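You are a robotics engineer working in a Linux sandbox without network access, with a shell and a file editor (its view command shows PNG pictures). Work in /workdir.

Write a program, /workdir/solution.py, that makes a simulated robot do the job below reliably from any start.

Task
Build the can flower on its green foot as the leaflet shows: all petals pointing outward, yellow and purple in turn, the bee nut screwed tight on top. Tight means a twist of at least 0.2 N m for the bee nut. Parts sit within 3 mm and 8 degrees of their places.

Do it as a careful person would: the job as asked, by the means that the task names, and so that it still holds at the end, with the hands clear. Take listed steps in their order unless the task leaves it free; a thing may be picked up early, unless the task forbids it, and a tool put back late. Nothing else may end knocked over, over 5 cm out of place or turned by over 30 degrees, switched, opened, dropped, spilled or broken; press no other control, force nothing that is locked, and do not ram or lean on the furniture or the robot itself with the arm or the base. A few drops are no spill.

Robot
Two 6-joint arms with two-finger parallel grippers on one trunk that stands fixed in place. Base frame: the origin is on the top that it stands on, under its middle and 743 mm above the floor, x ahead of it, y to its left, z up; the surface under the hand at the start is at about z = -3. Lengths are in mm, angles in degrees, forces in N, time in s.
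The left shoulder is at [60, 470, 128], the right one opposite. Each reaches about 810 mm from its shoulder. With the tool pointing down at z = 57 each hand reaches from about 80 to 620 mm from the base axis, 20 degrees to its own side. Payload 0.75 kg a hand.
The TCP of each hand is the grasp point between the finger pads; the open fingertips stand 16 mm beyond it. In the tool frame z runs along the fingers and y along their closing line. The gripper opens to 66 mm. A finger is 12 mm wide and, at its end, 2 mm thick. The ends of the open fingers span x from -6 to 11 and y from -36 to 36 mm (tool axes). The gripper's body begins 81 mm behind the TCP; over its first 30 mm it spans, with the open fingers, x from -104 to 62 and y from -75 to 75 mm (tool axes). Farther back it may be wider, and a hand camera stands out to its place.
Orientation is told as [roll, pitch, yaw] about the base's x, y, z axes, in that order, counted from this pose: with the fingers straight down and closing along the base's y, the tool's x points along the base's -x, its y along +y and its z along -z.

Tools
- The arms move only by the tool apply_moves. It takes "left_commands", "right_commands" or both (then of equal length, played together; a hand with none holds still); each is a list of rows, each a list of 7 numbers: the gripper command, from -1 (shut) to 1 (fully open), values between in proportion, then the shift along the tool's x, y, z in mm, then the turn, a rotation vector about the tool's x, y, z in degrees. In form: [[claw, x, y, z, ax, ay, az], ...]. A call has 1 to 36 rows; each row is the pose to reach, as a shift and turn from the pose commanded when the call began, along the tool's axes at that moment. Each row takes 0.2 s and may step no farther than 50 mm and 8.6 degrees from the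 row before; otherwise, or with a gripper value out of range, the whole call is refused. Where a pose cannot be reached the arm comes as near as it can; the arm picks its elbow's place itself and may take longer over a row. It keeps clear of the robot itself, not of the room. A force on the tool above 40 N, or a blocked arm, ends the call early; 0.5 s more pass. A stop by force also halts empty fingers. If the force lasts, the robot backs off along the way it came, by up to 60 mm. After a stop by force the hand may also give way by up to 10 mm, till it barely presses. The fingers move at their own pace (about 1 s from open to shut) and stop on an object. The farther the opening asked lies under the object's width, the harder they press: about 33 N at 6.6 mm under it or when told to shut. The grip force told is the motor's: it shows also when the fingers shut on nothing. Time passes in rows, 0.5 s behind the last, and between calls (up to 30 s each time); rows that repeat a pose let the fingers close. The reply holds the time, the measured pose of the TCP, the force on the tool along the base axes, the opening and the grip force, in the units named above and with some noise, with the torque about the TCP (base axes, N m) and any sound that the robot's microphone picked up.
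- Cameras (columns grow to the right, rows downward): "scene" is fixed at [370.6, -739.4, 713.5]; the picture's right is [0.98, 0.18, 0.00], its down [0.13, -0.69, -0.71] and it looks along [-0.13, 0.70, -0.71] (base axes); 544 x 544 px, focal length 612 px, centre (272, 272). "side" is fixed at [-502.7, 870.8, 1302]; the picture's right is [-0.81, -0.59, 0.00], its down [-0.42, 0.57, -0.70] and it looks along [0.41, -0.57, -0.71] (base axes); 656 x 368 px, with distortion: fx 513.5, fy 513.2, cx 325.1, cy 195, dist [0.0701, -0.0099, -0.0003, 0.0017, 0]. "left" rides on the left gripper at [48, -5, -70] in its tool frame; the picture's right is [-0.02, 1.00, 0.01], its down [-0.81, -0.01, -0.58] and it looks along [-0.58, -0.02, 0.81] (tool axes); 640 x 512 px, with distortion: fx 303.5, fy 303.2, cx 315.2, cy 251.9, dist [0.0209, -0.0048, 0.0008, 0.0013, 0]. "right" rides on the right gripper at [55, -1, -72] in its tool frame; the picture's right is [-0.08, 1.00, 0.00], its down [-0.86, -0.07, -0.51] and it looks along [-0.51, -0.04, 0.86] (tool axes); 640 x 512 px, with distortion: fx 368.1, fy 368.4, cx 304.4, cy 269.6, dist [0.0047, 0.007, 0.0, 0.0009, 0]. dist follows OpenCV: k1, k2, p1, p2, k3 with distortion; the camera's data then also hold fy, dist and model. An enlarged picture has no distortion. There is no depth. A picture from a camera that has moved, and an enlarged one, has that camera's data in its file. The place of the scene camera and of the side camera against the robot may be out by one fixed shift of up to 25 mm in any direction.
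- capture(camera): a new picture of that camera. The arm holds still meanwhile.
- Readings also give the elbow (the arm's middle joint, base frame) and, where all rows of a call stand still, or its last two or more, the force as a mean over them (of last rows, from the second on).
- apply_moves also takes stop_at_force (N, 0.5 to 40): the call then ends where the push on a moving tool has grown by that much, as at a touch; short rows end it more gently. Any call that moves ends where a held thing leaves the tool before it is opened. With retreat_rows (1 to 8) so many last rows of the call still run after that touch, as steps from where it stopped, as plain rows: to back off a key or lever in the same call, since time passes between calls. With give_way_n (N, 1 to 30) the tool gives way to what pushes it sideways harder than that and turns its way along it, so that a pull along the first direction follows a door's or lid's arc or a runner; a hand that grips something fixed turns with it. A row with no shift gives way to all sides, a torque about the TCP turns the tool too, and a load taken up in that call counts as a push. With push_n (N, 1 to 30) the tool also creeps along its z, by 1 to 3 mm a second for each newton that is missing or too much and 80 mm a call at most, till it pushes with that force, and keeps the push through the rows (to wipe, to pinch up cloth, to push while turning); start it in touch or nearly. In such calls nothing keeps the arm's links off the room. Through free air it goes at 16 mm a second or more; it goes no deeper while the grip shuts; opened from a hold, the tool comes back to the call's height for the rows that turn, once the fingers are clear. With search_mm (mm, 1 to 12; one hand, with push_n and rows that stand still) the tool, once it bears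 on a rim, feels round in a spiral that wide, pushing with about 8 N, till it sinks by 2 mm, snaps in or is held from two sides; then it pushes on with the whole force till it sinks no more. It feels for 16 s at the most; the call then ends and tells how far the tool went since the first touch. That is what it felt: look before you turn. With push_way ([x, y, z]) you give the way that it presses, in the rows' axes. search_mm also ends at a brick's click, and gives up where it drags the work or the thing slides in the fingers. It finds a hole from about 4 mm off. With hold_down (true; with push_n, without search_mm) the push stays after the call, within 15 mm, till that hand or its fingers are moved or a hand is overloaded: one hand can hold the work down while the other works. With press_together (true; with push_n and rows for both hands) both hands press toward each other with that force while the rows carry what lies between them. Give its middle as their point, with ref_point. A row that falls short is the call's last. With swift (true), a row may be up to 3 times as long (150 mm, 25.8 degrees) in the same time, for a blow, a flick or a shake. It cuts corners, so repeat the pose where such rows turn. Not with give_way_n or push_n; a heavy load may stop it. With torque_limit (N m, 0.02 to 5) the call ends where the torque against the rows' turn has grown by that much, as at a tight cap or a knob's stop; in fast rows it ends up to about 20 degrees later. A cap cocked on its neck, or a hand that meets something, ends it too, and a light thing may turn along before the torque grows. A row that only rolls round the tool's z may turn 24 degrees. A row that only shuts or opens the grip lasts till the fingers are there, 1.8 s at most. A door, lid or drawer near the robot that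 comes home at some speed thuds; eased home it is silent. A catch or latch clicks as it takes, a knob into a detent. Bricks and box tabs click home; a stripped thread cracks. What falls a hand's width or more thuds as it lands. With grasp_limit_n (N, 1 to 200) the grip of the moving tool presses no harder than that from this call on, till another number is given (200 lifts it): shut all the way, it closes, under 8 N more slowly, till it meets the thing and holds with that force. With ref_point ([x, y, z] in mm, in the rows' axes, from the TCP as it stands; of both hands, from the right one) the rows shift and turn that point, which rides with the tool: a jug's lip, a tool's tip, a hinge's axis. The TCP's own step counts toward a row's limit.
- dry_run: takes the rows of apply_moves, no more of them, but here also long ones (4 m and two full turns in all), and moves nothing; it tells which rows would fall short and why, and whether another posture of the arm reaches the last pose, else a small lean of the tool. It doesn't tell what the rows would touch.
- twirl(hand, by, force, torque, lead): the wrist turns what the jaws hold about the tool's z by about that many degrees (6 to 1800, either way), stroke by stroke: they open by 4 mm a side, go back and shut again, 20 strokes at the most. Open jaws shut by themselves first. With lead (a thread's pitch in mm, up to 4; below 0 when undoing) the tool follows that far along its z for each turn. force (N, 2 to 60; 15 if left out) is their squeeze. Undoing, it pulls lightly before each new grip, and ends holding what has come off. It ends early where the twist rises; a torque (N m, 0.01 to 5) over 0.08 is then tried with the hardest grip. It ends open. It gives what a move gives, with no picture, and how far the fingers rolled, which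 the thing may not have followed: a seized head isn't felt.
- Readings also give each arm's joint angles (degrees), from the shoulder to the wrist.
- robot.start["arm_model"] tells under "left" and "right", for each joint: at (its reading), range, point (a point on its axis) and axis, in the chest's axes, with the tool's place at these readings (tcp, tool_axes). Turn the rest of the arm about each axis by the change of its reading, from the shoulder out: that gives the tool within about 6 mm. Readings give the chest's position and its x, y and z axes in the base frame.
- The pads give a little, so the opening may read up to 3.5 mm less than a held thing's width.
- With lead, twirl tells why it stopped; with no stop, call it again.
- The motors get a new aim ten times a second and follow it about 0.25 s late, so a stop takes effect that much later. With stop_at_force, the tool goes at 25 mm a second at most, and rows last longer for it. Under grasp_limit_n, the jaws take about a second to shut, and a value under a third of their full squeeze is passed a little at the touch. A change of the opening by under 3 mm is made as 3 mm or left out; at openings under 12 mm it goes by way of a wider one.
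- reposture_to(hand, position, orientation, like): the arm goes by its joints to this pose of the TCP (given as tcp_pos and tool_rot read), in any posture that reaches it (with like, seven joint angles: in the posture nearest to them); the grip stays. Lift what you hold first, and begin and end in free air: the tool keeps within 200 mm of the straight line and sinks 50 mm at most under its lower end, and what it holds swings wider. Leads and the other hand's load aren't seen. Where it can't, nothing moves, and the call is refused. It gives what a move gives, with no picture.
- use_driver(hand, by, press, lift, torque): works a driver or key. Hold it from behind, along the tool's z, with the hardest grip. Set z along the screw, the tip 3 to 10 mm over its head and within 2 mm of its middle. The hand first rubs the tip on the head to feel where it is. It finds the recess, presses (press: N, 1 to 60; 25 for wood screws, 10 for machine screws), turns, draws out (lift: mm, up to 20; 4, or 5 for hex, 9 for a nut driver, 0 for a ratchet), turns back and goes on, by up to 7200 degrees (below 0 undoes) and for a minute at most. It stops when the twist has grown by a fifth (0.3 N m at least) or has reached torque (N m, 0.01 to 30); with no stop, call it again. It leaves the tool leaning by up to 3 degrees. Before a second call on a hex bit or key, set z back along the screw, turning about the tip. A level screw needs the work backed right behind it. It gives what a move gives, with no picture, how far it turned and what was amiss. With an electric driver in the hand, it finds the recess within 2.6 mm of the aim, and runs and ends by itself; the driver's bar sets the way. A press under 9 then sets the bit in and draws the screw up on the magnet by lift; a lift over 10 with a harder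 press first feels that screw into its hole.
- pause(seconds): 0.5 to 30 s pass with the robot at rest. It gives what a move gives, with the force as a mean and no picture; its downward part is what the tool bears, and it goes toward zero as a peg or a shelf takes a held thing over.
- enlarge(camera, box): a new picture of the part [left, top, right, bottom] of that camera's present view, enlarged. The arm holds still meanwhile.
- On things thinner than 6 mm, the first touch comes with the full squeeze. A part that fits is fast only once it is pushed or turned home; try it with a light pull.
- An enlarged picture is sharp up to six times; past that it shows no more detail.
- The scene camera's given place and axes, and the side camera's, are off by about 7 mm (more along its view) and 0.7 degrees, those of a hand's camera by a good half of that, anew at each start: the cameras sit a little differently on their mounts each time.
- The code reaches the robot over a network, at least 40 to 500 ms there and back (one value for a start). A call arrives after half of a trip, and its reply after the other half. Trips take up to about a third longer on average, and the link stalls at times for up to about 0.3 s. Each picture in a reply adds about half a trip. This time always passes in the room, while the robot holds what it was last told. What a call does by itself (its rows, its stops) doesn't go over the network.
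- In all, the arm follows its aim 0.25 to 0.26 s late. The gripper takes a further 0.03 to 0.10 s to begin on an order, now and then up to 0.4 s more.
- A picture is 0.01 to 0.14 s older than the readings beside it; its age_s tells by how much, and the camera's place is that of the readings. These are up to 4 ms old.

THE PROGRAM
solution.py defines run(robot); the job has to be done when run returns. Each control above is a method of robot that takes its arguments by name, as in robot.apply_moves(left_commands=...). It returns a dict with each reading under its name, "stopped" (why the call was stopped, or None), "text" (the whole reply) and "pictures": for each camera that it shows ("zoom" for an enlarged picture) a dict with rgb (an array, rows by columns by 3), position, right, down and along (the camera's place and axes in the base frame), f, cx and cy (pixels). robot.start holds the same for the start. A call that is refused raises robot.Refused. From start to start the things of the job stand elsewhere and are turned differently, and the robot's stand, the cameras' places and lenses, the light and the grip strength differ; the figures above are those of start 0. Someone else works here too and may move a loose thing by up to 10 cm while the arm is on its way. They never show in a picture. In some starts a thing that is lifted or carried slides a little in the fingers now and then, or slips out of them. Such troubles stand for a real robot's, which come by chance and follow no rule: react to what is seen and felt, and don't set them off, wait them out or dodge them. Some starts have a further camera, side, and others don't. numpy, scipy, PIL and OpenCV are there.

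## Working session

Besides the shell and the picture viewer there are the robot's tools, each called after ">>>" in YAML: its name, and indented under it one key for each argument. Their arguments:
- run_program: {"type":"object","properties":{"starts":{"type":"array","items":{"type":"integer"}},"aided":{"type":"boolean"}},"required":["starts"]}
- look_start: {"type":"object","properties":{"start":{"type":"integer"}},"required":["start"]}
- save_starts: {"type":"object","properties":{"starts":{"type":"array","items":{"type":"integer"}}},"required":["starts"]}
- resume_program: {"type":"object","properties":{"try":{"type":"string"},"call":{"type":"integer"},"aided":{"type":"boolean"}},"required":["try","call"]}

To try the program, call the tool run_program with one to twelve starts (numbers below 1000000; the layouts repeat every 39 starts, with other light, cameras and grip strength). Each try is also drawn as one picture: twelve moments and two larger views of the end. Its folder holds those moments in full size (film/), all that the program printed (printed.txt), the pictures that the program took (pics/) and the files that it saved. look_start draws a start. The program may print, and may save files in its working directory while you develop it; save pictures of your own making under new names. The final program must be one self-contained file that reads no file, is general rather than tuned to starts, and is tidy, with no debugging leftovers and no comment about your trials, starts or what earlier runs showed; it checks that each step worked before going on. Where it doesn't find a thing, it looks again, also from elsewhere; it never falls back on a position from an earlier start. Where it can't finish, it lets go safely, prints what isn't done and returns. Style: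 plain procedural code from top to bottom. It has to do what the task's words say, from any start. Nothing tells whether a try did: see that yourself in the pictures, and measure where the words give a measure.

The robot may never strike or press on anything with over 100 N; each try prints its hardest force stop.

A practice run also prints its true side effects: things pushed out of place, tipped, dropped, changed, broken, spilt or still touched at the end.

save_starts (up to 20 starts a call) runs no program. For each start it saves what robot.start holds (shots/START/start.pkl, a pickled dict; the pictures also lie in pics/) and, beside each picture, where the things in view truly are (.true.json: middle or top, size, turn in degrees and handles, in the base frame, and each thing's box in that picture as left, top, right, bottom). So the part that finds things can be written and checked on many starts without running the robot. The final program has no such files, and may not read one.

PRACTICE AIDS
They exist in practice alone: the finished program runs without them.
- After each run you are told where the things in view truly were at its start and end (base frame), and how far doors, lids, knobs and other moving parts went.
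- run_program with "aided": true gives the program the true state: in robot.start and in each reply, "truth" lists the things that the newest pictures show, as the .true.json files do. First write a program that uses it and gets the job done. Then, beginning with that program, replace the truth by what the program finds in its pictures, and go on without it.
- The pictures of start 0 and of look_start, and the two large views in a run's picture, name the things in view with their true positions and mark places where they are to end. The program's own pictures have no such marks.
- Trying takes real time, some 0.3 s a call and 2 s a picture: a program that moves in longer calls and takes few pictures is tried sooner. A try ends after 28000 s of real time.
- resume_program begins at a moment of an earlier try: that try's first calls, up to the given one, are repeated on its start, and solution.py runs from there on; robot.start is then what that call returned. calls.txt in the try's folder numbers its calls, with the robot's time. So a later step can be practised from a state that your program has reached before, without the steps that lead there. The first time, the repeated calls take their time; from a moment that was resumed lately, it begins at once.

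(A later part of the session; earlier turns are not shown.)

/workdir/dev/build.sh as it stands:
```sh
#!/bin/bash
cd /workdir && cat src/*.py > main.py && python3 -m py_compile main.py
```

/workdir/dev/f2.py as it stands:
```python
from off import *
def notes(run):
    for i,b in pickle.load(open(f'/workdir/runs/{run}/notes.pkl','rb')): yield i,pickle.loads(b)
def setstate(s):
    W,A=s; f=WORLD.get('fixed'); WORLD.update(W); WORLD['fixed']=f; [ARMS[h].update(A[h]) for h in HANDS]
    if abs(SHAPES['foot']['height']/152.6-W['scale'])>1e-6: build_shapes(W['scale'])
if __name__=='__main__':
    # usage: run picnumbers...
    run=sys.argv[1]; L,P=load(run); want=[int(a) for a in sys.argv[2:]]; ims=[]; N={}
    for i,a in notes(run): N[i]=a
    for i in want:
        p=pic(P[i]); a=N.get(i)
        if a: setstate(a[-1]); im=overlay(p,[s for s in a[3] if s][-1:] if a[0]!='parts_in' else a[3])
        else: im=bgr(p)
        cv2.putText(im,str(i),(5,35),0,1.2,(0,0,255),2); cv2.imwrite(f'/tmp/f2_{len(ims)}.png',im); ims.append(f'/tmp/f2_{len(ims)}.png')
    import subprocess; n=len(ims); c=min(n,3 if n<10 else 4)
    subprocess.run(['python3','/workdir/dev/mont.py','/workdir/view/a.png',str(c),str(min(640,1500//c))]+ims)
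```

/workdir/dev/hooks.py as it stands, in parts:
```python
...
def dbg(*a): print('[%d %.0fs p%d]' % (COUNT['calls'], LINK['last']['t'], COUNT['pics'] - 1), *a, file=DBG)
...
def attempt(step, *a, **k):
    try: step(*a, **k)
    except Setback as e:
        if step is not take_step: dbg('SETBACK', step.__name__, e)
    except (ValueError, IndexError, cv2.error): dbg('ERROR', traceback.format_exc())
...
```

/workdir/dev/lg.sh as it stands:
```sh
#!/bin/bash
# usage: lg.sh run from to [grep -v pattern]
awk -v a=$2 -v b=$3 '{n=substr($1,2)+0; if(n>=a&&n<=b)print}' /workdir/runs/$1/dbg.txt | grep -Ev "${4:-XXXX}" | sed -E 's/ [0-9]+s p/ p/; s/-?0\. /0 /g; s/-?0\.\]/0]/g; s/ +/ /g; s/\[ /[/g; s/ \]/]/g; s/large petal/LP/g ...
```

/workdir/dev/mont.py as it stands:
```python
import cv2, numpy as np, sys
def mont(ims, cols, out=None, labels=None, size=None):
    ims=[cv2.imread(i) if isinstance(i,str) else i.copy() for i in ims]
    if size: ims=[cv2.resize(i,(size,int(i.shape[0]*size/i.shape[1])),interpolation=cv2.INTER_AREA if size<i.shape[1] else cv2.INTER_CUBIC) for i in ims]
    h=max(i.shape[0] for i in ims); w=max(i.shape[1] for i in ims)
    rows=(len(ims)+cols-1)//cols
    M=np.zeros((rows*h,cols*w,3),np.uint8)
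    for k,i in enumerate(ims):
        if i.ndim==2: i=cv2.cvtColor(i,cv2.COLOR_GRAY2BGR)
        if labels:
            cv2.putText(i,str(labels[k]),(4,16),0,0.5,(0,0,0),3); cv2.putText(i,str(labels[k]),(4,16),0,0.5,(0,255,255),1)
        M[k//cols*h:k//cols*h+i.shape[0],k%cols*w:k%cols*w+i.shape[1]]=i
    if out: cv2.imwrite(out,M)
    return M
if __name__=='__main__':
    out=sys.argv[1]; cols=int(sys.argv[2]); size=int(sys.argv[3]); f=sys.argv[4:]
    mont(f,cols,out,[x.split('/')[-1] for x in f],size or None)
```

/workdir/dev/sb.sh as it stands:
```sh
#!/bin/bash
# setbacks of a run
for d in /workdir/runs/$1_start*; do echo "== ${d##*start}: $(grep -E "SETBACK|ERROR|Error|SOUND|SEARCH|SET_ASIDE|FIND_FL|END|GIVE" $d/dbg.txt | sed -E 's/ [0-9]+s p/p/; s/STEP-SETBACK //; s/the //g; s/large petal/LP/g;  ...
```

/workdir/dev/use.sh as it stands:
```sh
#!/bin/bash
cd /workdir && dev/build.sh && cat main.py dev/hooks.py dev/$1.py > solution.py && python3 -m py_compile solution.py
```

```bash
cd /workdir && grep -n "attempt" dev/hooks.py solution.py main.py | cut -c1-200; sed -n '80,140p' dev/hooks.py | cut -c1-260
```

```text
dev/hooks.py:108:def attempt(step, *a, **k):
solution.py:27:def attempt(action, *arguments, **options):
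solution.py:1381:            attempt(survey_from, hand, joints, views)
solution.py:1407:        attempt(draw_in, hand)
solution.py:1528:        attempt(search_from, hand, joints, sort)
solution.py:2025:    attempt(glide, hand, tool @ shift(z=-distance), step=7, rest=0, free=False)
solution.py:2595:        attempt(take_step)
solution.py:2603:            attempt(set_aside, hand, free_of_flower(ARMS[hand]["load"]))
solution.py:2605:        attempt(travel, hand, PARKED)
solution.py:2724:def attempt(step, *a, **k):
main.py:27:def attempt(action, *arguments, **options):
main.py:1381:            attempt(survey_from, hand, joints, views)
main.py:1407:        attempt(draw_in, hand)
main.py:1528:        attempt(search_from, hand, joints, sort)
main.py:2025:    attempt(glide, hand, tool @ shift(z=-distance), step=7, rest=0, free=False)
main.py:2595:        attempt(take_step)
main.py:2603:            attempt(set_aside, hand, free_of_flower(ARMS[hand]["load"]))
main.py:2605:        attempt(travel, hand, PARKED)
def _gl(hand, goal, step=12.0, rest=1, free=True, **k):
    r = yield
    if not free and rest: dbg('    push', miss_of(hand, goal, FINGERTIP).round(1), LINK['last'][hand + '_ft_force'])
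_wrap('glide', _gl)
def restore(robot, f):
    W, A = pickle.load(open('/workdir/runs/' + f, 'rb')); LINK.update(robot=robot, last=robot.start); WORLD.update(W); ARMS.update(A); build_shapes(W['scale'])
def _ts():
    r = yield
    if isinstance(r, Setback): dbg('STEP-SETBACK', r)
_wrap('take_step', _ts)
for _n in ('search', 'set_aside', 'note_slip', 'find_flower'):
    def _w(*a, _n=_n, **k):
        c = COUNT['calls']; r = yield
        if COUNT['calls'] > c: dbg(_n.upper(), a[0], r, 'calls', COUNT['calls'] - c)
    _wrap(_n, _w)
_search0 = search
def search(kind):
    if COUNT['pics'] > 900: raise RuntimeError('too many pictures')
    return _search0(kind)
def _ro(hand, start, angles, force, *a, **k):
    r = yield
    b = [p for p in WORLD['parts'] if p['kind'] == 'bee'][0]
    dbg('    screw', round(angles[-1]), 'T', r, miss_of(hand, start, FINGERTIP).round(1), 'Fz', LINK['last'][hand + '_ft_force'][2], 'gap', finger_gap(hand), 'rise %.1f' % b.get('rise', 0))
_wrap('screw', _ro)
def _ti(*a):
    checkpoint(); r = yield
_wrap('tighten', _ti)
import traceback
def attempt(step, *a, **k):
    try: step(*a, **k)
    except Setback as e:
        if step is not take_step: dbg('SETBACK', step.__name__, e)
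    except (ValueError, IndexError, cv2.error): dbg('ERROR', traceback.format_exc())
for _n in ('inspect', 'confirm', 'screw_nut', 'look_on_flower'):
    def _w(*a, _n=_n, **k):
        c = COUNT['calls']
        if _n in ('inspect', 'screw_nut'): checkpoint(); dbg(_n.upper())
        r = yield
        if r: dbg(_n.upper(), r if not isinstance(r, list) else [(s['score'], s['pose'][:3, 3]) for s in r])
    _wrap(_n, _w)
_run = run
def finish():
    checkpoint(); save_log(); dbg('END', kinds_due()[:1], len(kinds_due()), [p['twist'] for p in WORLD['parts'] if p['kind'] == 'bee']); print(COUNT, round(time.time() - T0), round(time.process_time()))
_take_step = take_step
def take_step():
    if time.time() - T0 > 4500: raise RuntimeError('too long')
    return _take_step()
def _lp(hand, disc):
    b = disc['pose']; r = yield
    dbg('  past', '%.2f/%.2f' % (LAST[0]['score'], LAST[0]['shown']), (LAST[0]['pose'] - b)[:3, 3].round(1))
_wrap('look_past_fingers', _lp)
LAST = [None, None]
def _fp(picture, kind, pose, *a, **k):
    r = yield
    LAST[:] = r, pose
_wrap('fit_pose', _fp)
def _lr(hand, near):
    r = yield
    if not r: dbg('  tip', '%.2f/%.2f' % (LAST[0]['score'], LAST[0]['shown']), (rod_top() - LAST[1][:3, 3]).round(1)); note('tip', hand, 0, [LAST[0]], snap(True))
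_wrap('look_at_rod', _lr)
def _tu(hand, disc):
```

```bash
cd /workdir && python3 - <<'E'
s=open('dev/hooks.py').read()
s=s.replace("def attempt(step, *a, **k):\n    try: step(*a, **k)","def attempt(act, *a, **k):\n    try: act(*a, **k)").replace("if step is not take_step: dbg('SETBACK', step.__name__, e)","if act is not take_step: dbg('SETBACK', act.__name__, e)").replace("COUNT['pics'] > 900","COUNT['pics'] > 1300")
open('dev/hooks.py','w').write(s)
E
dev/use.sh full; cd /tmp && python3 -c "
import sys; sys.path.insert(0,'/workdir')
import solution as s
s.attempt(lambda a,step=1,rest=0: print('ok',step),1,step=7)"; cd /workdir; for d in runs/045_* runs/046_*; do echo $d $(grep -A1 -m1 '\] \[' $d/dbg.txt | tr '\n' ' ' | sed -E 's/\[ *-?[0-9]+\.[^]]*\]//' | cut -c1-150); done
```

```text
ok 7
runs/045_start15 [190 135s p170] [] [np.float64(0.9375), np.float64(0.9791666666666666)] 257 36 [190 135s p170] MOVE foot green built [365. -34. -2.] tilt 0 1.7 l az
runs/045_start23 [290 212s p252] [] [np.float64(0.8958333333333334), np.float64(0.8541666666666666)] 383 74 [290 212s p252] MOVE bead green loose [ 152. -139. 1.]
runs/045_start24 [176 124s p156] [] [np.float64(0.9166666666666666), np.float64(0.8541666666666666)] 233 33 [176 124s p156] MOVE bead green loose [341. 339. -1.] til
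runs/045_start25 [189 104s p169] [] [np.float64(0.75), np.float64(0.875)] 233 34 [189 104s p169] MOVE bead green loose [292. 138. -6.] tilt 0 0.7 r az 75 lean -25 st
runs/045_start30 [171 109s p151] [] [np.float64(0.9375), np.float64(0.9375)] 224 34 [171 109s p151] MOVE bead green loose [370. -89. -2.] tilt 0 0.0 r az 0 lean -0 s
runs/045_start31 [186 169s p166] [] [np.float64(1.0), np.float64(0.9583333333333334)] 267 36 [186 169s p166] MOVE bead green loose [235. 51. -4.] tilt 0 0.0 l az 30
runs/045_start32 [167 156s p147] [] [np.float64(0.9791666666666666), np.float64(0.9166666666666666)] 235 31 [167 156s p147] MOVE bead green loose [182. 124. -6.] til
runs/045_start33 [180 95s p160] [] [np.float64(1.0), np.float64(1.0)] 207 33 [180 95s p160] MOVE bead green loose [389. 71. -6.] tilt 0 0.1 l az 0 lean 8 steps 1
runs/045_start34 [195 99s p175] [] [np.float64(0.8333333333333334), np.float64(0.9166666666666666)] 243 37 [195 99s p175] MOVE bead green loose [416. 147. -2.] tilt
runs/045_start35 [174 152s p154] [] [np.float64(0.9583333333333334), np.float64(1.0)] 245 32 [174 152s p154] MOVE bead green loose [345. 192. -9.] tilt 0 0.0 l az 0
runs/045_start36 [298 273s p260] [] [np.float64(0.875), np.float64(0.8958333333333334)] 424 75 [298 273s p260] MOVE bead green loose [ 338. -209. -1.] tilt 0 0.0 r
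runs/045_start37 [191 127s p171] [] [np.float64(0.9791666666666666), np.float64(0.875)] 250 35 [191 127s p171] MOVE bead green loose [448. -25. -6.] tilt 0 0.1 r az
runs/046_start15 [180 130s p160] [] [np.float64(0.9166666666666666), np.float64(0.9791666666666666)] 185 34 [180 130s p160] MOVE foot green built [365. -35. -2.] til
runs/046_start23 [283 206s p245] [] [np.float64(0.8958333333333334), np.float64(0.8541666666666666)] 297 69 [283 206s p245] MOVE bead green loose [ 152. -139. 1.]
runs/046_start24 [181 126s p161] [] [np.float64(0.9375), np.float64(0.875)] 177 33 [181 126s p161] MOVE bead green loose [341. 338. -2.] tilt 0 0.0 l az 0 lean -0 st
runs/046_start25 [182 102s p162] [] [np.float64(0.75), np.float64(0.875)] 170 33 [182 102s p162] MOVE bead green loose [292. 138. -5.] tilt 0 0.7 r az 90 lean -25 st
runs/046_start32 [161 153s p141] [] [np.float64(1.0), np.float64(0.9166666666666666)] 185 30 [161 153s p141] MOVE bead green loose [183. 124. -6.] tilt 0 0.0 l az 0
runs/046_start36 [165 140s p145] [] [np.float64(0.8541666666666666), np.float64(0.8541666666666666)] 186 33 [165 140s p145] MOVE bead green loose [ 338. -209. -0.]
```

>>> run_program:
  starts: [24,25,32,36,23,15]

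```text
start 24: the program ran to its end; ended at 1261 s after 1015 calls; force stops 0; side effects: none; picture: runs/047_start24/film.png
truly, at the start (base frame, mm): flower foot middle [211.0, 85.0, 74.0], turned 47.0 degrees; long stem bead middle [340.0, 338.0, 11.0], turned -22.0 degrees; pair of leaves middle [453.0, 0.0, 6.0], turned 100.0 degrees; long stem bead middle [442.0, -157.0, 11.0], turned -177.0 degrees; large slotted disc middle [422.0, 355.0, 11.0], turned -144.0 degrees; spacer bead middle [111.0, -63.0, 7.0], turned 25.0 degrees; small slotted disc middle [322.0, -94.0, 11.0], turned 127.0 degrees; domed bead middle [446.0, 108.0, 6.0], turned 34.0 degrees; large petal middle [369.0, 29.0, 2.0], turned -63.0 degrees; large petal middle [182.0, -117.0, 2.0], turned -175.0 degrees; large petal middle [246.0, -263.0, 2.0], turned -69.0 degrees; large petal middle [328.0, -304.0, 2.0], turned 158.0 degrees; large petal middle [92.0, -110.0, 2.0], turned 122.0 degrees; large petal middle [593.0, -316.0, 2.0], turned -130.0 degrees; small petal middle [170.0, 248.0, 10.0], turned -162.0 degrees; small petal middle [358.0, 141.0, 10.0], turned 170.0 degrees
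truly, at the end (base frame, mm): flower foot middle [214.0, 83.0, 74.0], turned 25.0 degrees; long stem bead middle [214.0, 83.0, 28.0], turned -35.0 degrees; pair of leaves middle [215.0, 83.0, 45.0], turned -23.0 degrees; long stem bead middle [214.0, 83.0, 61.0], turned -165.0 degrees; large slotted disc middle [215.0, 83.0, 83.0], turned 155.0 degrees; spacer bead middle [214.0, 83.0, 100.0], turned 3.0 degrees; small slotted disc middle [214.0, 83.0, 118.0], turned -178.0 degrees; domed bead middle [214.0, 83.0, 134.0], turned 37.0 degrees; large petal middle [221.0, 23.0, 85.0], turned -84.0 degrees; large petal middle [209.0, 143.0, 85.0], turned 95.0 degrees; large petal middle [160.0, 109.0, 85.0], turned 155.0 degrees; large petal middle [166.0, 48.0, 85.0], turned -143.0 degrees; large petal middle [264.0, 118.0, 85.0], turned 35.0 degrees; large petal middle [270.0, 58.0, 85.0], turned -25.0 degrees; small petal middle [192.0, 43.0, 118.0], turned -118.0 degrees; small petal middle [168.0, 82.0, 118.0], turned -177.0 degrees
The flower is built; the wrist read 0.51 N m at the nut.
{'calls': 1015, 'pics': 428} 1796 112

start 25: the program ran to its end; ended at 1214 s after 1026 calls; force stops 0; side effects: none; picture: runs/047_start25/film.png
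truly, at the start (base frame, mm): flower foot middle [334.0, -116.0, 67.0], turned 159.0 degrees; long stem bead middle [297.0, 137.0, 7.0], turned -35.0 degrees; pair of leaves middle [430.0, -30.0, 2.0], turned 31.0 degrees; long stem bead middle [342.0, 151.0, 7.0], turned 177.0 degrees; large slotted disc middle [319.0, -11.0, 7.0], turned -98.0 degrees; spacer bead middle [386.0, 53.0, 3.0], turned -47.0 degrees; small slotted disc middle [147.0, 15.0, 7.0], turned -50.0 degrees; domed bead middle [492.0, -327.0, 2.0], turned 141.0 degrees; large petal middle [240.0, -321.0, -2.0], turned -106.0 degrees; large petal middle [100.0, -209.0, -2.0], turned -123.0 degrees; large petal middle [329.0, -265.0, 15.0], turned -85.0 degrees; large petal middle [485.0, -249.0, 7.0], turned 107.0 degrees; large petal middle [121.0, -98.0, -2.0], turned -177.0 degrees; large petal middle [444.0, -161.0, -2.0], turned 23.0 degrees; small petal middle [408.0, 331.0, 6.0], turned -154.0 degrees; small petal middle [466.0, 117.0, 6.0], turned -115.0 degrees
truly, at the end (base frame, mm): flower foot middle [335.0, -119.0, 67.0], turned 127.0 degrees; long stem bead middle [335.0, -120.0, 23.0], turned -60.0 degrees; pair of leaves middle [335.0, -119.0, 39.0], turned -33.0 degrees; long stem bead middle [335.0, -119.0, 55.0], turned 53.0 degrees; large slotted disc middle [335.0, -119.0, 75.0], turned -151.0 degrees; spacer bead middle [335.0, -119.0, 92.0], turned -105.0 degrees; small slotted disc middle [335.0, -119.0, 109.0], turned -61.0 degrees; domed bead middle [335.0, -119.0, 125.0], turned 92.0 degrees; large petal middle [334.0, -178.0, 78.0], turned -91.0 degrees; large petal middle [336.0, -62.0, 78.0], turned 89.0 degrees; large petal middle [385.0, -91.0, 78.0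], turned 30.0 degrees; large petal middle [284.0, -148.0, 78.0], turned -149.0 degrees; large petal middle [285.0, -90.0, 78.0], turned 149.0 degrees; large petal middle [385.0, -149.0, 78.0], turned -31.0 degrees; small petal middle [312.0, -157.0, 110.0], turned -121.0 degrees; small petal middle [358.0, -82.0, 110.0], turned 59.0 degrees
The flower is built; the wrist read 0.45 N m at the nut.
{'calls': 1026, 'pics': 383} 1746 120

start 32: the program ran to its end; ended at 1435 s after 963 calls; force stops 0; side effects: none; picture: runs/047_start32/film.png
truly, at the start (base frame, mm): flower foot middle [97.0, 103.0, 69.0], turned -177.0 degrees; long stem bead middle [14.0, -87.0, 6.0], turned -61.0 degrees; pair of leaves middle [426.0, 103.0, 1.0], turned -93.0 degrees; long stem bead middle [179.0, 122.0, 6.0], turned -147.0 degrees; large slotted disc middle [328.0, -95.0, 6.0], turned 110.0 degrees; spacer bead middle [177.0, -80.0, 2.0], turned 28.0 degrees; small slotted disc middle [260.0, 148.0, 6.0], turned -110.0 degrees; domed bead middle [299.0, 33.0, 1.0], turned 178.0 degrees; large petal middle [347.0, -18.0, -3.0], turned -7.0 degrees; large petal middle [98.0, -187.0, -3.0], turned 61.0 degrees; large petal middle [419.0, -138.0, -3.0], turned -1.0 degrees; large petal middle [524.0, -335.0, -3.0], turned -7.0 degrees; large petal middle [138.0, -299.0, -3.0], turned -151.0 degrees; large petal middle [220.0, 36.0, -3.0], turned 74.0 degrees; small petal middle [393.0, 184.0, 6.0], turned -41.0 degrees; small petal middle [81.0, 224.0, 6.0], turned 116.0 degrees
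truly, at the end (base frame, mm): flower foot middle [105.0, 105.0, 69.0], turned 135.0 degrees; long stem bead middle [105.0, 105.0, 56.0], turned -115.0 degrees; pair of leaves middle [105.0, 105.0, 39.0], turned 135.0 degrees; long stem bead middle [105.0, 104.0, 23.0], turned 167.0 degrees; large slotted disc middle [105.0, 105.0, 77.0], turned -48.0 degrees; spacer bead middle [105.0, 104.0, 94.0], turned -22.0 degrees; small slotted disc middle [105.0, 105.0, 111.0], turned 161.0 degrees; domed bead middle [105.0, 105.0, 128.0], turned 124.0 degrees; large petal middle [65.0, 149.0, 80.0], turned 132.0 degrees; large petal middle [46.0, 93.0, 80.0], turned -168.0 degrees; large petal middle [87.0, 49.0, 80.0], turned -108.0 degrees; large petal middle [123.0, 162.0, 80.0], turned 72.0 degrees; large petal middle [163.0, 118.0, 80.0], turned 12.0 degrees; large petal middle [145.0, 61.0, 80.0], turned -48.0 degrees; small petal middle [96.0, 149.0, 112.0], turned 101.0 degrees; small petal middle [114.0, 60.0, 112.0], turned -78.0 degrees
The flower is built; the wrist read 0.43 N m at the nut.
{'calls': 963, 'pics': 337} 2014 103

start 36: the program ran to its end; ended at 1760 s after 1282 calls; force stops 0; side effects: none; picture: runs/047_start36/film.png
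truly, at the start (base frame, mm): flower foot middle [311.0, -9.0, 71.0], turned -88.0 degrees; long stem bead middle [153.0, -139.0, 10.0], turned 107.0 degrees; pair of leaves middle [455.0, 3.0, 5.0], turned 80.0 degrees; long stem bead middle [340.0, -209.0, 10.0], turned -177.0 degrees; large slotted disc middle [164.0, 119.0, 10.0], turned -177.0 degrees; spacer bead middle [91.0, -111.0, 6.0], turned 164.0 degrees; small slotted disc middle [125.0, -41.0, 10.0], turned -103.0 degrees; domed bead middle [328.0, -163.0, 5.0], turned 119.0 degrees; large petal middle [397.0, -170.0, 1.0], turned -108.0 degrees; large petal middle [386.0, -328.0, 1.0], turned 166.0 degrees; large petal middle [173.0, -339.0, 1.0], turned -97.0 degrees; large petal middle [261.0, -115.0, 1.0], turned -94.0 degrees; large petal middle [296.0, -279.0, 18.0], turned -94.0 degrees; large petal middle [479.0, -400.0, 1.0], turned -73.0 degrees; small petal middle [495.0, 203.0, 9.0], turned -84.0 degrees; small petal middle [410.0, 85.0, 9.0], turned 9.0 degrees
truly, at the end (base frame, mm): flower foot middle [306.0, -6.0, 71.0], turned -112.0 degrees; long stem bead middle [306.0, -6.0, 58.0], turned 113.0 degrees; pair of leaves middle [306.0, -6.0, 42.0], turned 10.0 degrees; long stem bead middle [306.0, -6.0, 26.0], turned -35.0 degrees; large slotted disc middle [306.0, -6.0, 79.0], turned -55.0 degrees; spacer bead middle [306.0, -6.0, 96.0], turned 154.0 degrees; small slotted disc middle [306.0, -6.0, 112.0], turned 154.0 degrees; domed bead middle [306.0, -6.0, 128.0], turned 101.0 degrees; large petal middle [339.0, -53.0, 82.0], turned -55.0 degrees; large petal middle [281.0, -58.0, 81.0], turned -115.0 degrees; large petal middle [330.0, 47.0, 81.0], turned 65.0 degrees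; large petal middle [272.0, 42.0, 81.0], turned 125.0 degrees; large petal middle [248.0, -11.0, 81.0], turned -175.0 degrees; large petal middle [364.0, 0.0, 81.0], turned 5.0 degrees; small petal middle [345.0, -25.0, 113.0], turned -26.0 degrees; small petal middle [343.0, 19.0, 113.0], turned 34.0 degrees
The flower is built; the wrist read 0.42 N m at the nut.
{'calls': 1282, 'pics': 541} 2315 179

start 23: the program ran to its end; ended at 1136 s after 922 calls; force stops 0; side effects: none; picture: runs/047_start23/film.png
truly, at the start (base frame, mm): flower foot middle [272.0, 11.0, 74.0], turned -34.0 degrees; long stem bead middle [151.0, -138.0, 10.0], turned 79.0 degrees; pair of leaves middle [436.0, -164.0, 5.0], turned -65.0 degrees; long stem bead middle [485.0, -161.0, 10.0], turned 126.0 degrees; large slotted disc middle [307.0, -235.0, 10.0], turned -79.0 degrees; spacer bead middle [451.0, 9.0, 6.0], turned -23.0 degrees; small slotted disc middle [461.0, 283.0, 10.0], turned -33.0 degrees; domed bead middle [358.0, -428.0, 5.0], turned 47.0 degrees; large petal middle [411.0, -267.0, 1.0], turned -160.0 degrees; large petal middle [78.0, -291.0, 1.0], turned 149.0 degrees; large petal middle [134.0, -212.0, 1.0], turned -101.0 degrees; large petal middle [514.0, -411.0, 1.0], turned -90.0 degrees; large petal middle [193.0, -356.0, 9.0], turned 147.0 degrees; large petal middle [427.0, -369.0, 19.0], turned -99.0 degrees; small petal middle [370.0, -106.0, 10.0], turned 103.0 degrees; small petal middle [189.0, 180.0, 10.0], turned 115.0 degrees
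truly, at the end (base frame, mm): flower foot middle [271.0, 10.0, 74.0], turned -58.0 degrees; long stem bead middle [271.0, 11.0, 27.0], turned -156.0 degrees; pair of leaves middle [271.0, 10.0, 44.0], turned 156.0 degrees; long stem bead middle [271.0, 10.0, 60.0], turned 173.0 degrees; large slotted disc middle [271.0, 10.0, 82.0], turned 38.0 degrees; spacer bead middle [271.0, 10.0, 99.0], turned -52.0 degrees; small slotted disc middle [271.0, 10.0, 117.0], turned 127.0 degrees; domed bead middle [271.0, 10.0, 133.0], turned 60.0 degrees; large petal middle [279.0, -50.0, 85.0], turned -83.0 degrees; large petal middle [263.0, 70.0, 85.0], turned 98.0 degrees; large petal middle [215.0, 33.0, 85.0], turned 158.0 degrees; large petal middle [223.0, -27.0, 85.0], turned -142.0 degrees; large petal middle [319.0, 48.0, 85.0], turned 38.0 degrees; large petal middle [328.0, -12.0, 85.0], turned -21.0 degrees; small petal middle [243.0, 47.0, 118.0], turned 128.0 degrees; small petal middle [289.0, 53.0, 118.0], turned 68.0 degrees
The flower is built; the wrist read 0.41 N m at the nut.
{'calls': 922, 'pics': 337} 1661 100

start 15: the program ran to its end; ended at 938 s after 684 calls; force stops 3, the hardest at 56 N; side effects: none; picture: runs/047_start15/film.png
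truly, at the start (base frame, mm): flower foot middle [363.0, -35.0, 69.0], turned 144.0 degrees; long stem bead middle [97.0, 280.0, 7.0], turned -124.0 degrees; pair of leaves middle [470.0, -29.0, 2.0], turned -79.0 degrees; long stem bead middle [403.0, -149.0, 7.0], turned 167.0 degrees; large slotted disc middle [314.0, -163.0, 7.0], turned -74.0 degrees; spacer bead middle [159.0, 213.0, 3.0], turned 158.0 degrees; small slotted disc middle [204.0, 131.0, 7.0], turned -103.0 degrees; domed bead middle [266.0, -62.0, 2.0], turned -28.0 degrees; large petal middle [213.0, -234.0, -1.0], turned -100.0 degrees; large petal middle [415.0, -287.0, 10.0], turned -37.0 degrees; large petal middle [198.0, -84.0, -1.0], turned 88.0 degrees; large petal middle [28.0, -166.0, -1.0], turned -132.0 degrees; large petal middle [239.0, -322.0, -1.0], turned 21.0 degrees; large petal middle [370.0, -295.0, 6.0], turned -10.0 degrees; small petal middle [443.0, 350.0, 7.0], turned -6.0 degrees; small petal middle [297.0, 134.0, 7.0], turned 135.0 degrees
truly, at the end (base frame, mm): flower foot middle [359.0, -49.0, 69.0], turned 144.0 degrees; long stem bead middle [358.0, -49.0, 56.0], turned 121.0 degrees; pair of leaves middle [358.0, -49.0, 40.0], turned -149.0 degrees; long stem bead middle [359.0, -49.0, 24.0], turned 175.0 degrees; large slotted disc middle [359.0, -49.0, 77.0], turned -96.0 degrees; spacer bead middle [159.0, 213.0, 3.0], turned 158.0 degrees; small slotted disc middle [204.0, 131.0, 7.0], turned -103.0 degrees; domed bead middle [209.0, 39.0, 2.0], turned -38.0 degrees; large petal middle [213.0, -234.0, -1.0], turned -100.0 degrees; large petal middle [119.0, -282.0, 10.0], turned 175.0 degrees; large petal middle [86.0, -182.0, 10.0], turned -40.0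 degrees; large petal middle [28.0, -166.0, -1.0], turned -132.0 degrees; large petal middle [178.0, -136.0, 10.0], turned 0.0 degrees; large petal middle [363.0, 10.0, 80.0], turned 88.0 degrees; small petal middle [443.0, 350.0, 7.0], turned -6.0 degrees; small petal middle [297.0, 134.0, 7.0], turned 135.0 degrees
Not done: large petal, large petal, large petal, large petal, large petal, spacer, small disc, small petal, small petal, small petal, small petal, small petal, small petal, dome, bee, tightening the nut.
{'calls': 684, 'pics': 257} 978 119
```

```bash
cd /workdir && rm -rf runs/046_*/pics; dev/sb.sh 047
```

```text
== 15: [249p179] SET_ASIDE right [273p184] leaves did not go in [370p205] stopped in row 11 (left hand): force on tool passed its limi [378p207] stopped in row 5 (left hand): force on tool passed its limit [386p209] arm fell short [395p212] SETBACK g way is out of reach [395p212] arm fell short [405p213] SET_ASIDE right [460p226] LP is not where it was [471p235] SEARCH ('LP', 'yellow') [490p239] SETBACK g way is out of reach [490p239] arm fell short [491p239] stopped in row 3 (left hand): force on tool passed its limit [494p240] LP is not seen in hand [496p241] LP is not seen in hand [510p242] SET_ASIDE right arm does not settle calls 14 [510p242] arm does not settle [527p243] SET_ASIDE right [542p244] arm does not settle [557p245] arm does not settle [583p246] arm does not settle [608p247] arm does not settle [652p252] arm does not settle [669p255] arm does not settle [682p256] SET_ASIDE right [684p256] END ['LP'] 15 [0.0] 
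== 23: [196p160] bead did not go in [235p167] SET_ASIDE right [261p170] SET_ASIDE left [786p311] dome did not go in [906p329] flower has been moved [922p336] END [] 0 [0.41] 
== 24: [227p171] SET_ASIDE left [243p174] SET_ASIDE left [290p185] bead did not go in [300p188] bead did not go in [322p195] large disc is not where it was [364p230] SETBACK search_from no free way [418p275] SEARCH ('large disc', 'wood') [999p420] flower has been moved [1015p427] END [] 0 [0.51] 
== 25: [251p177] bead is not where it was [273p197] SEARCH ('bead', 'green') [441p240] LP is not where it was [452p249] SEARCH ('LP', 'purple') [732p323] SP did not go in [809p340] SP did not go in [1010p375] flower has been moved [1026p382] END [] 0 [0.45] 
== 32: [211p159] SET_ASIDE left [372p192] LP did not go in [963p336] END [] 0 [0.43] 
== 36: [331p259] SET_ASIDE right [353p262] SET_ASIDE right [508p299] LP did not go in [691p349] small disc did not go in [723p357] SP has slid in fingers [733p360] SP did not go in [745p363] SP did not go in [754p366] SP did not go in [761p367] SET_ASIDE left [773p368] SP is not held well [775p368] SP has slipped [832p416] SEARCH ('SP', 'teal') [1008p457] SP is not where it was [1052p491] SEARCH ('SP', 'teal') [1093p499] SP did not go in [1141p515] dome did not go in [1266p533] flower has been moved [1282p540] END [] 0 [0.42] 
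```

```bash
cd /workdir; dev/lg.sh 047_start15 355 560 'NOTHING' | cut -c1-190 | head -110
```

```text
[356 p201] settle 1.5 0 [-0.2 0.4 -0.3] 
[357 p201] settle 0.8 0 [-0.2 0.2 0.3] 
[358 p201] dip 4.3 [-0.5 -0.2 -0.7]
[361 p202] in_hand T [0.77/0.60, 0.87/0.58] gap 0.0 [0.2 -0.2 0.2] [-2.1 2.7 -1.5]
[361 p202] MOVE LP purple held [400 -268. 4.] tilt 93 2.0 r az -98 lean -100 steps 1 [260 110 78.]
[363 p203] in_hand T [0.86/0.51] gap 0.0 [0 0 1.4] [0.1 2.1 -0.2]
[365 p204] look_at LP False [None, None, None, 1.00/0.24] [0 0 0] [0 0 0]
[367 p205] look_at LP T [None, None, None, 0.62/0.56] [-201.8 -337.4 -64.4] [68. -72.4 126.8]
[368 p205] STOPPED apply_moves stopped in row 11 (left hand): the force on the tool passed its limit at 56 N (the readings are from after the stop); t
[370 p205] STEP-SETBACK stopped in row 11 (left hand): the force on the tool passed its limit at 56 N (the readings are from after the stop); the comm
[370 p205] MOVE LP purple held [58. -228. 10] tilt 134 2.0 r az -98 lean -102 steps 1 [150 -220 78.]
[373 p206] in_hand T [0.85/0.50] gap 0.0 [-0.1 0 -0.3] [0 0.7 0]
[375 p207] look_at LP T [None, None, None, 0.64/0.82] [-152.4 -53.9 -61.] [18.1 100.4 -76.9]
[376 p207] STOPPED apply_moves stopped in row 5 (left hand): the force on the tool passed its limit at 40 N (the readings are from after the stop); th
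[378 p207] STEP-SETBACK stopped in row 5 (left hand): the force on the tool passed its limit at 40 N (the readings are from after the stop); the comma
[378 p207] MOVE LP purple held [-2. -275. 20] tilt 160 2.0 r az -97 lean -103 steps 1 [150 -110 78.]
[381 p208] in_hand T [0.86/0.47] gap 0.0 [-0.5 0 3.2] [0.1 1.6 -0.3]
[383 p209] look_at LP T [None, None, None, 0.67/1.00] [-225.3 -149.2 -45.5] [42.2 85. -26.5]
[386 p209] STEP-SETBACK the arm fell short
[386 p209] MOVE LP purple held [-77. -262. 31.] tilt 134 2.0 r az -97 lean -104 steps 1 [150 -220 78.]
[389 p210] in_hand T [0.89/0.48] gap 0.0 [-0.2 0 0.9] [0.1 2. -0.2]
[391 p211] look_at LP False [None, None, None, 1.00/0.14] [0 0 0] [0 0 0]
[393 p212] look_at LP T [None, None, None, 0.68/1.00] [0.8 -259.8 -71.6] [65.8 111.1 2.6]
[395 p212] SETBACK g the way is out of reach
[395 p212] STEP-SETBACK the arm fell short
[398 p213] in_hand T [0.89/0.48] gap 0.0 [0.1 0.1 -0.6] [-0.1 0.4 0.1]
[400 p213] settle 3.0 1 [-3.2 -4.1 1.3] [-1.7 -2.2 0.4]
[401 p213] dip push 6.0 [-0.8 -1.5 1.7]
[402 p213] dip push 4.2 [-2.4 -3.6 1.8]
[403 p213] dip push 3.3 [-3.7 -5. 1.9]
[405 p213] SET_ASIDE right None calls 10
[405 p213] MOVE LP purple loose [346. -289. 9.] tilt 175 6.9 r az -90 lean -145 steps 1 [150 -110 78.]
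[407 p214] look_at LP T [0.92/1.00] [0.8 0.7 0.6] [0.1 -0.8 0.1]
[416 p214] settle 1.5 7 [-0.9 -4. 3.2] [-0.5 -1.8 0.6]
[419 p214] settle 0.8 2 [-1.8 -1.5 -0.6] [-0.3 -0.3 0.1]
[420 p214] dip 4.1 [0.3 -1.1 0.4]
[423 p215] in_hand T [0.86/0.31] gap 6.4 [-0.3 0.7 2.5] [-1.4 0.3 -1.2]
[423 p215] MOVE LP purple held [347. -289. 9.] tilt 175 6.3 r az -89 lean -145 steps 1 [260 220 78.]
[425 p216] in_hand T [0.90/0.32] gap 6.4 [0.2 -0.5 -0.6] [0.5 -0.8 0.2]
[427 p217] look_at LP T [0.89/0.99] [0.4 -0.3 0.5] [0.3 -0.9 0.7]
[431 p217] settle 1.5 2 [3.5 3.1 0.7] [0 0.4 0]
[433 p217] settle 0.8 1 [1.1 1.3 0.1] [0.5 0.3 0.2]
[434 p217] dip 4.2 [-0.1 0.3 0.3]
[438 p218] in_hand T [0.98/0.69] gap 9.9 [-0.4 -0.1 0.2] [-0.1 0 -0.1]
[438 p218] MOVE LP purple held [258. 218. 76.] tilt 68 2.5 l az -165 lean -8 steps 1 1
[441 p219] look_at large disc T [0.67/0.94, 0.68/0.94] [0.9 2.2 0.4] [0.2 0.4 -9.8]
[443 p220] in_hand T [0.97/0.68] gap 9.9 [0 0 0] [-0.2 -0.1 0.1]
[444 p221] past 0.95/0.29 [-0.1 -0.2 0.3]
[445 p221] settle 0.5 0 [0.1 0.4 1.1] 
[446 p221] dip push 12.6 [0 1. -0.8]
[447 p221] push [0.5 -0.1 0.2] [13.9, -20.8, 0.9]
[448 p222] in_hand T [0.96/0.66] gap 9.9 [0 0 0] [0 0 0]
[449 p222] push [2.1 0.1 0.4] [13.4, -20.6, 1.8]
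[449 p222] TRUE_UP 8.0
[453 p223] look_at LP T [0.90/0.99] [2.5 0.1 0.2] [-0.6 0 0.1]
[453 p223] MOVE LP yellow loose [200 -109. 8.] tilt 23 0.0 r az 0 lean -0 steps 1 2
[456 p224] look_at LP False [None, None] [0 0 0] [0 0 0]
[458 p225] look_at LP False [None, None] [0 0 0] [0 0 0]
[460 p226] look_at LP False [None, None] [0 0 0] [0 0 0]
[460 p226] STEP-SETBACK the LP is not where it was
[464 p228] parts_in [263. -104. 6.] 43 [(LP, yellow, 0.76)] 1.5
[466 p230] parts_in [115. -265. 6.] 26 [(LP, purple, 0.86)] 0.0
[467 p231] parts_in [199. -215. 6.] 20 [(LP, yellow, 0.87)] 0.0
[468 p232] parts_in [102. 42. 6.] 19 [(SP, teal, 0.87)] 0.0
[471 p235] SEARCH (LP, yellow) None calls 11
[471 p235] MOVE LP yellow loose [250 -118. 3.] tilt 90 4.5 r az -90 lean -90 steps 1 [150 -220 78.]
[473 p236] look_at LP T [0.64/1.00, 0.64/1.00, None, None] [-1.8 -1.8 3.] [1. 0.1 5.8]
[476 p236] settle 1.5 1 [-1. -2.4 -0.1] [-0.2 -0.3 0.5]
[478 p236] settle 0.8 1 [-1.4 -1.2 1.2] [-0.6 0.2 1.4]
[479 p236] dip 5.4 [-1. -0.4 1.4]
[480 p236] dip 1.4 [-1.6 -1.3 1.1]
[481 p236] dip 1.1 [-1.5 -2.2 0]
[484 p237] in_hand T [0.79/0.56, 0.76/0.58] gap 0.0 [-0.8 0 3.] [-2.1 3.3 -0.2]
[484 p237] MOVE LP yellow held [249. -119. 6.] tilt 91 2.0 r az -99 lean -102 steps 1 [150 -220 78.]
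[486 p238] in_hand T [0.70/0.68, 0.83/0.48] gap 0.0 [-0.1 -0.2 0.3] [-2.3 -5.1 0.6]
[488 p239] look_at LP T [None, None, None, 0.57/1.00] [-89.7 -48.2 -54.7] [95.4 52.6 -36.2]
[490 p239] SETBACK g the way is out of reach
[490 p239] STEP-SETBACK the arm fell short
[490 p239] MOVE LP yellow held [57. -269. 22.] tilt 159 2.0 r az -108 lean -106 steps 1 [150 -110 78.]
[491 p239] STOPPED apply_moves stopped in row 3 (left hand): the force on the tool passed its limit at 40 N (the readings are from after the stop) (ha
[491 p239] STEP-SETBACK stopped in row 3 (left hand): the force on the tool passed its limit at 40 N (the readings are from after the stop) (hand on t
[491 p239] MOVE LP yellow held [57. -269. 22.] tilt 159 2.0 r az -108 lean -106 steps 1 [150 0 78.]
[494 p240] in_hand False [None, None, None] gap 0.0 [0 0 0] [0 0 0]
[494 p240] STEP-SETBACK the LP is not seen in the hand
[494 p240] MOVE LP yellow held [57. -269. 22.] tilt 159 2.0 r az -108 lean -106 steps 1 [150 110 78.]
[496 p241] in_hand False [None, None, None] gap 0.0 [0 0 0] [0 0 0]
[496 p241] STEP-SETBACK the LP is not seen in the hand
[498 p242] in_hand False [None, None, None] gap 0.0 [0 0 0] [0 0 0]
[510 p242] settle the arm does not settle 11 [-13.2 3.1 0.2] [-7.4 1. 0.4]
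[510 p242] SET_ASIDE right the arm does not settle calls 14
[510 p242] STEP-SETBACK the arm does not settle
[512 p243] in_hand False [None, None, None] gap 0.0 [0 0 0] [0 0 0]
[523 p243] settle 3.0 10 [-7.2 1.4 0.6] [-5.8 1. -0.3]
[524 p243] dip push 5.3 [-10.2 2.8 0.3]
[525 p243] dip push 2.8 [-15.5 3.1 0.2]
[527 p243] SET_ASIDE right None calls 17
[527 p243] MOVE LP yellow loose [220 -207. 8.] tilt 23 0.2 r az 0 lean -8 steps 1 0
[529 p244] look_at LP T [0.73/1.00] [0.5 -0.2 -1.1] [-0.4 -0.1 0]
[542 p244] settle the arm does not settle 11 [-6.1 5.1 1.4] [-3.7 3.1 0.2]
[542 p244] STEP-SETBACK the arm does not settle
[542 p244] MOVE LP yellow loose [220 -208. 7.] tilt 23 0.2 r az -180 lean 8 steps 1 0
[544 p245] look_at LP T [0.93/1.00] [-0.1 -0.3 0] [0.1 -0.1 -0.1]
[557 p245] settle the arm does not settle 11 [-7.2 4.6 0.2] [-3.6 2.6 1.]
[557 p245] STEP-SETBACK the arm does not settle
[557 p245] MOVE LP yellow loose [220 -208. 7.] tilt 23 1.1 r az 30 lean 8 steps 1 4
[559 p246] look_at LP T [0.83/1.00] [-0.2 0.6 0.4] [-0.1 0.2 0.1]
```

View /workdir/runs/047_start15/film.png

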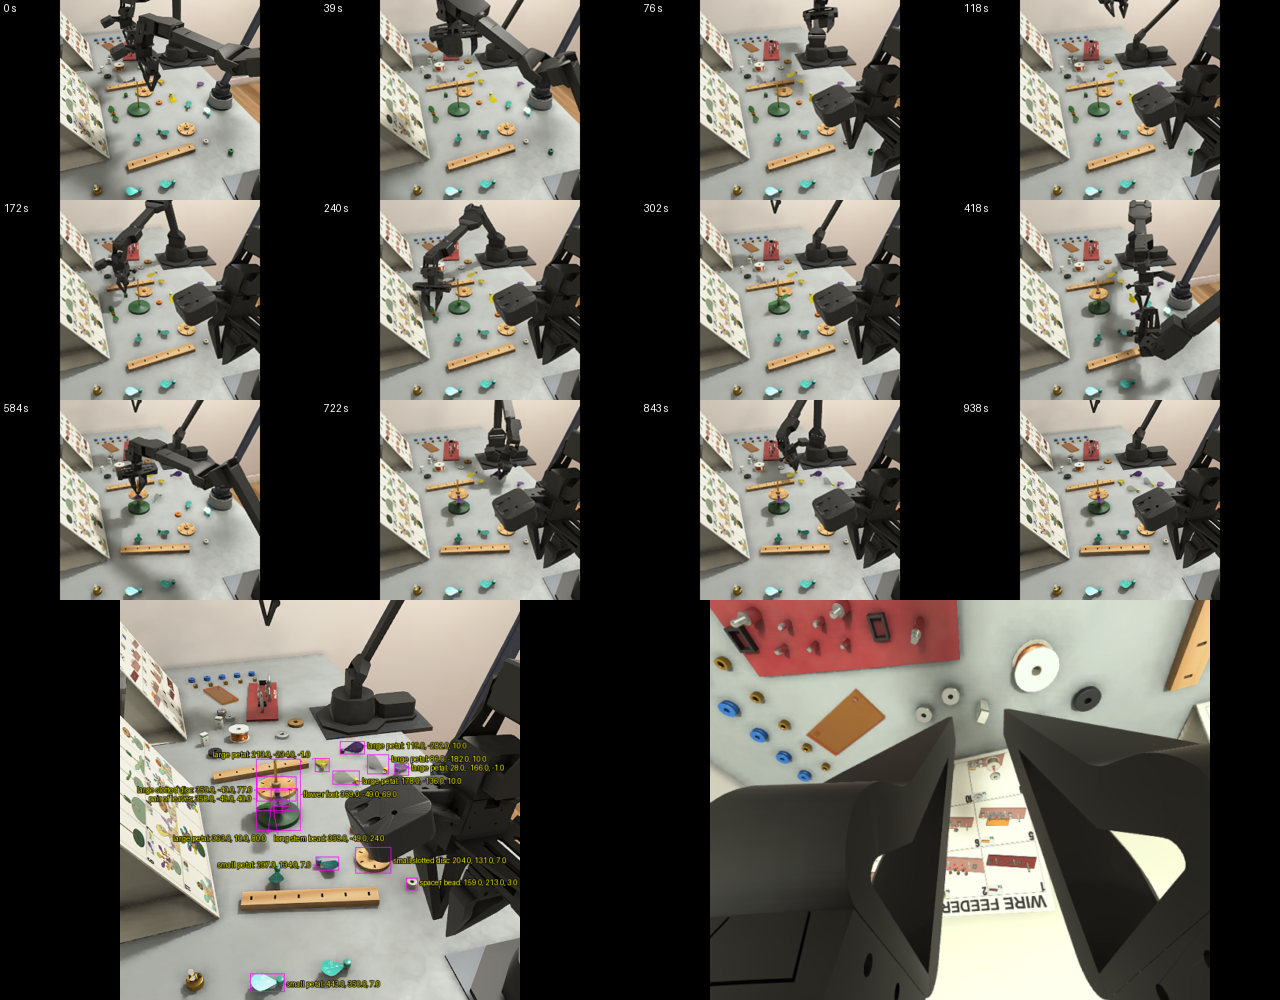

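```bash
cd /workdir/dev && cat v.py | head -40 && OMP_NUM_THREADS=1 python3 v.py 047_start15 203 204 205 207 209 211 212 239 | tail -10
```

```text
from f2 import *
import subprocess
ims=[]
for arg in sys.argv[1:]:
    if 'start' in arg:
        run=arg; L,P=load(run); N=dict(notes(run)); continue
    i=int(arg); p=pic(P[i]); a=N.get(i)
    if a: setstate(a[-1]); im=overlay(p,sorted([s for s in a[3] if s],key=lambda s:s['score'])[-1:] if a[0]!='parts_in' else a[3])
    else: im=bgr(p)
    f=f'/tmp/{run.split("start")[1]}_{i}.png'; cv2.imwrite(f,im); ims.append(f)
n=len(ims); c=min(n,3 if n<7 else 4)
subprocess.run(['python3','/workdir/dev/mont.py','/workdir/view/a.png',str(c),str(min(640,1400//c))]+ims)
```

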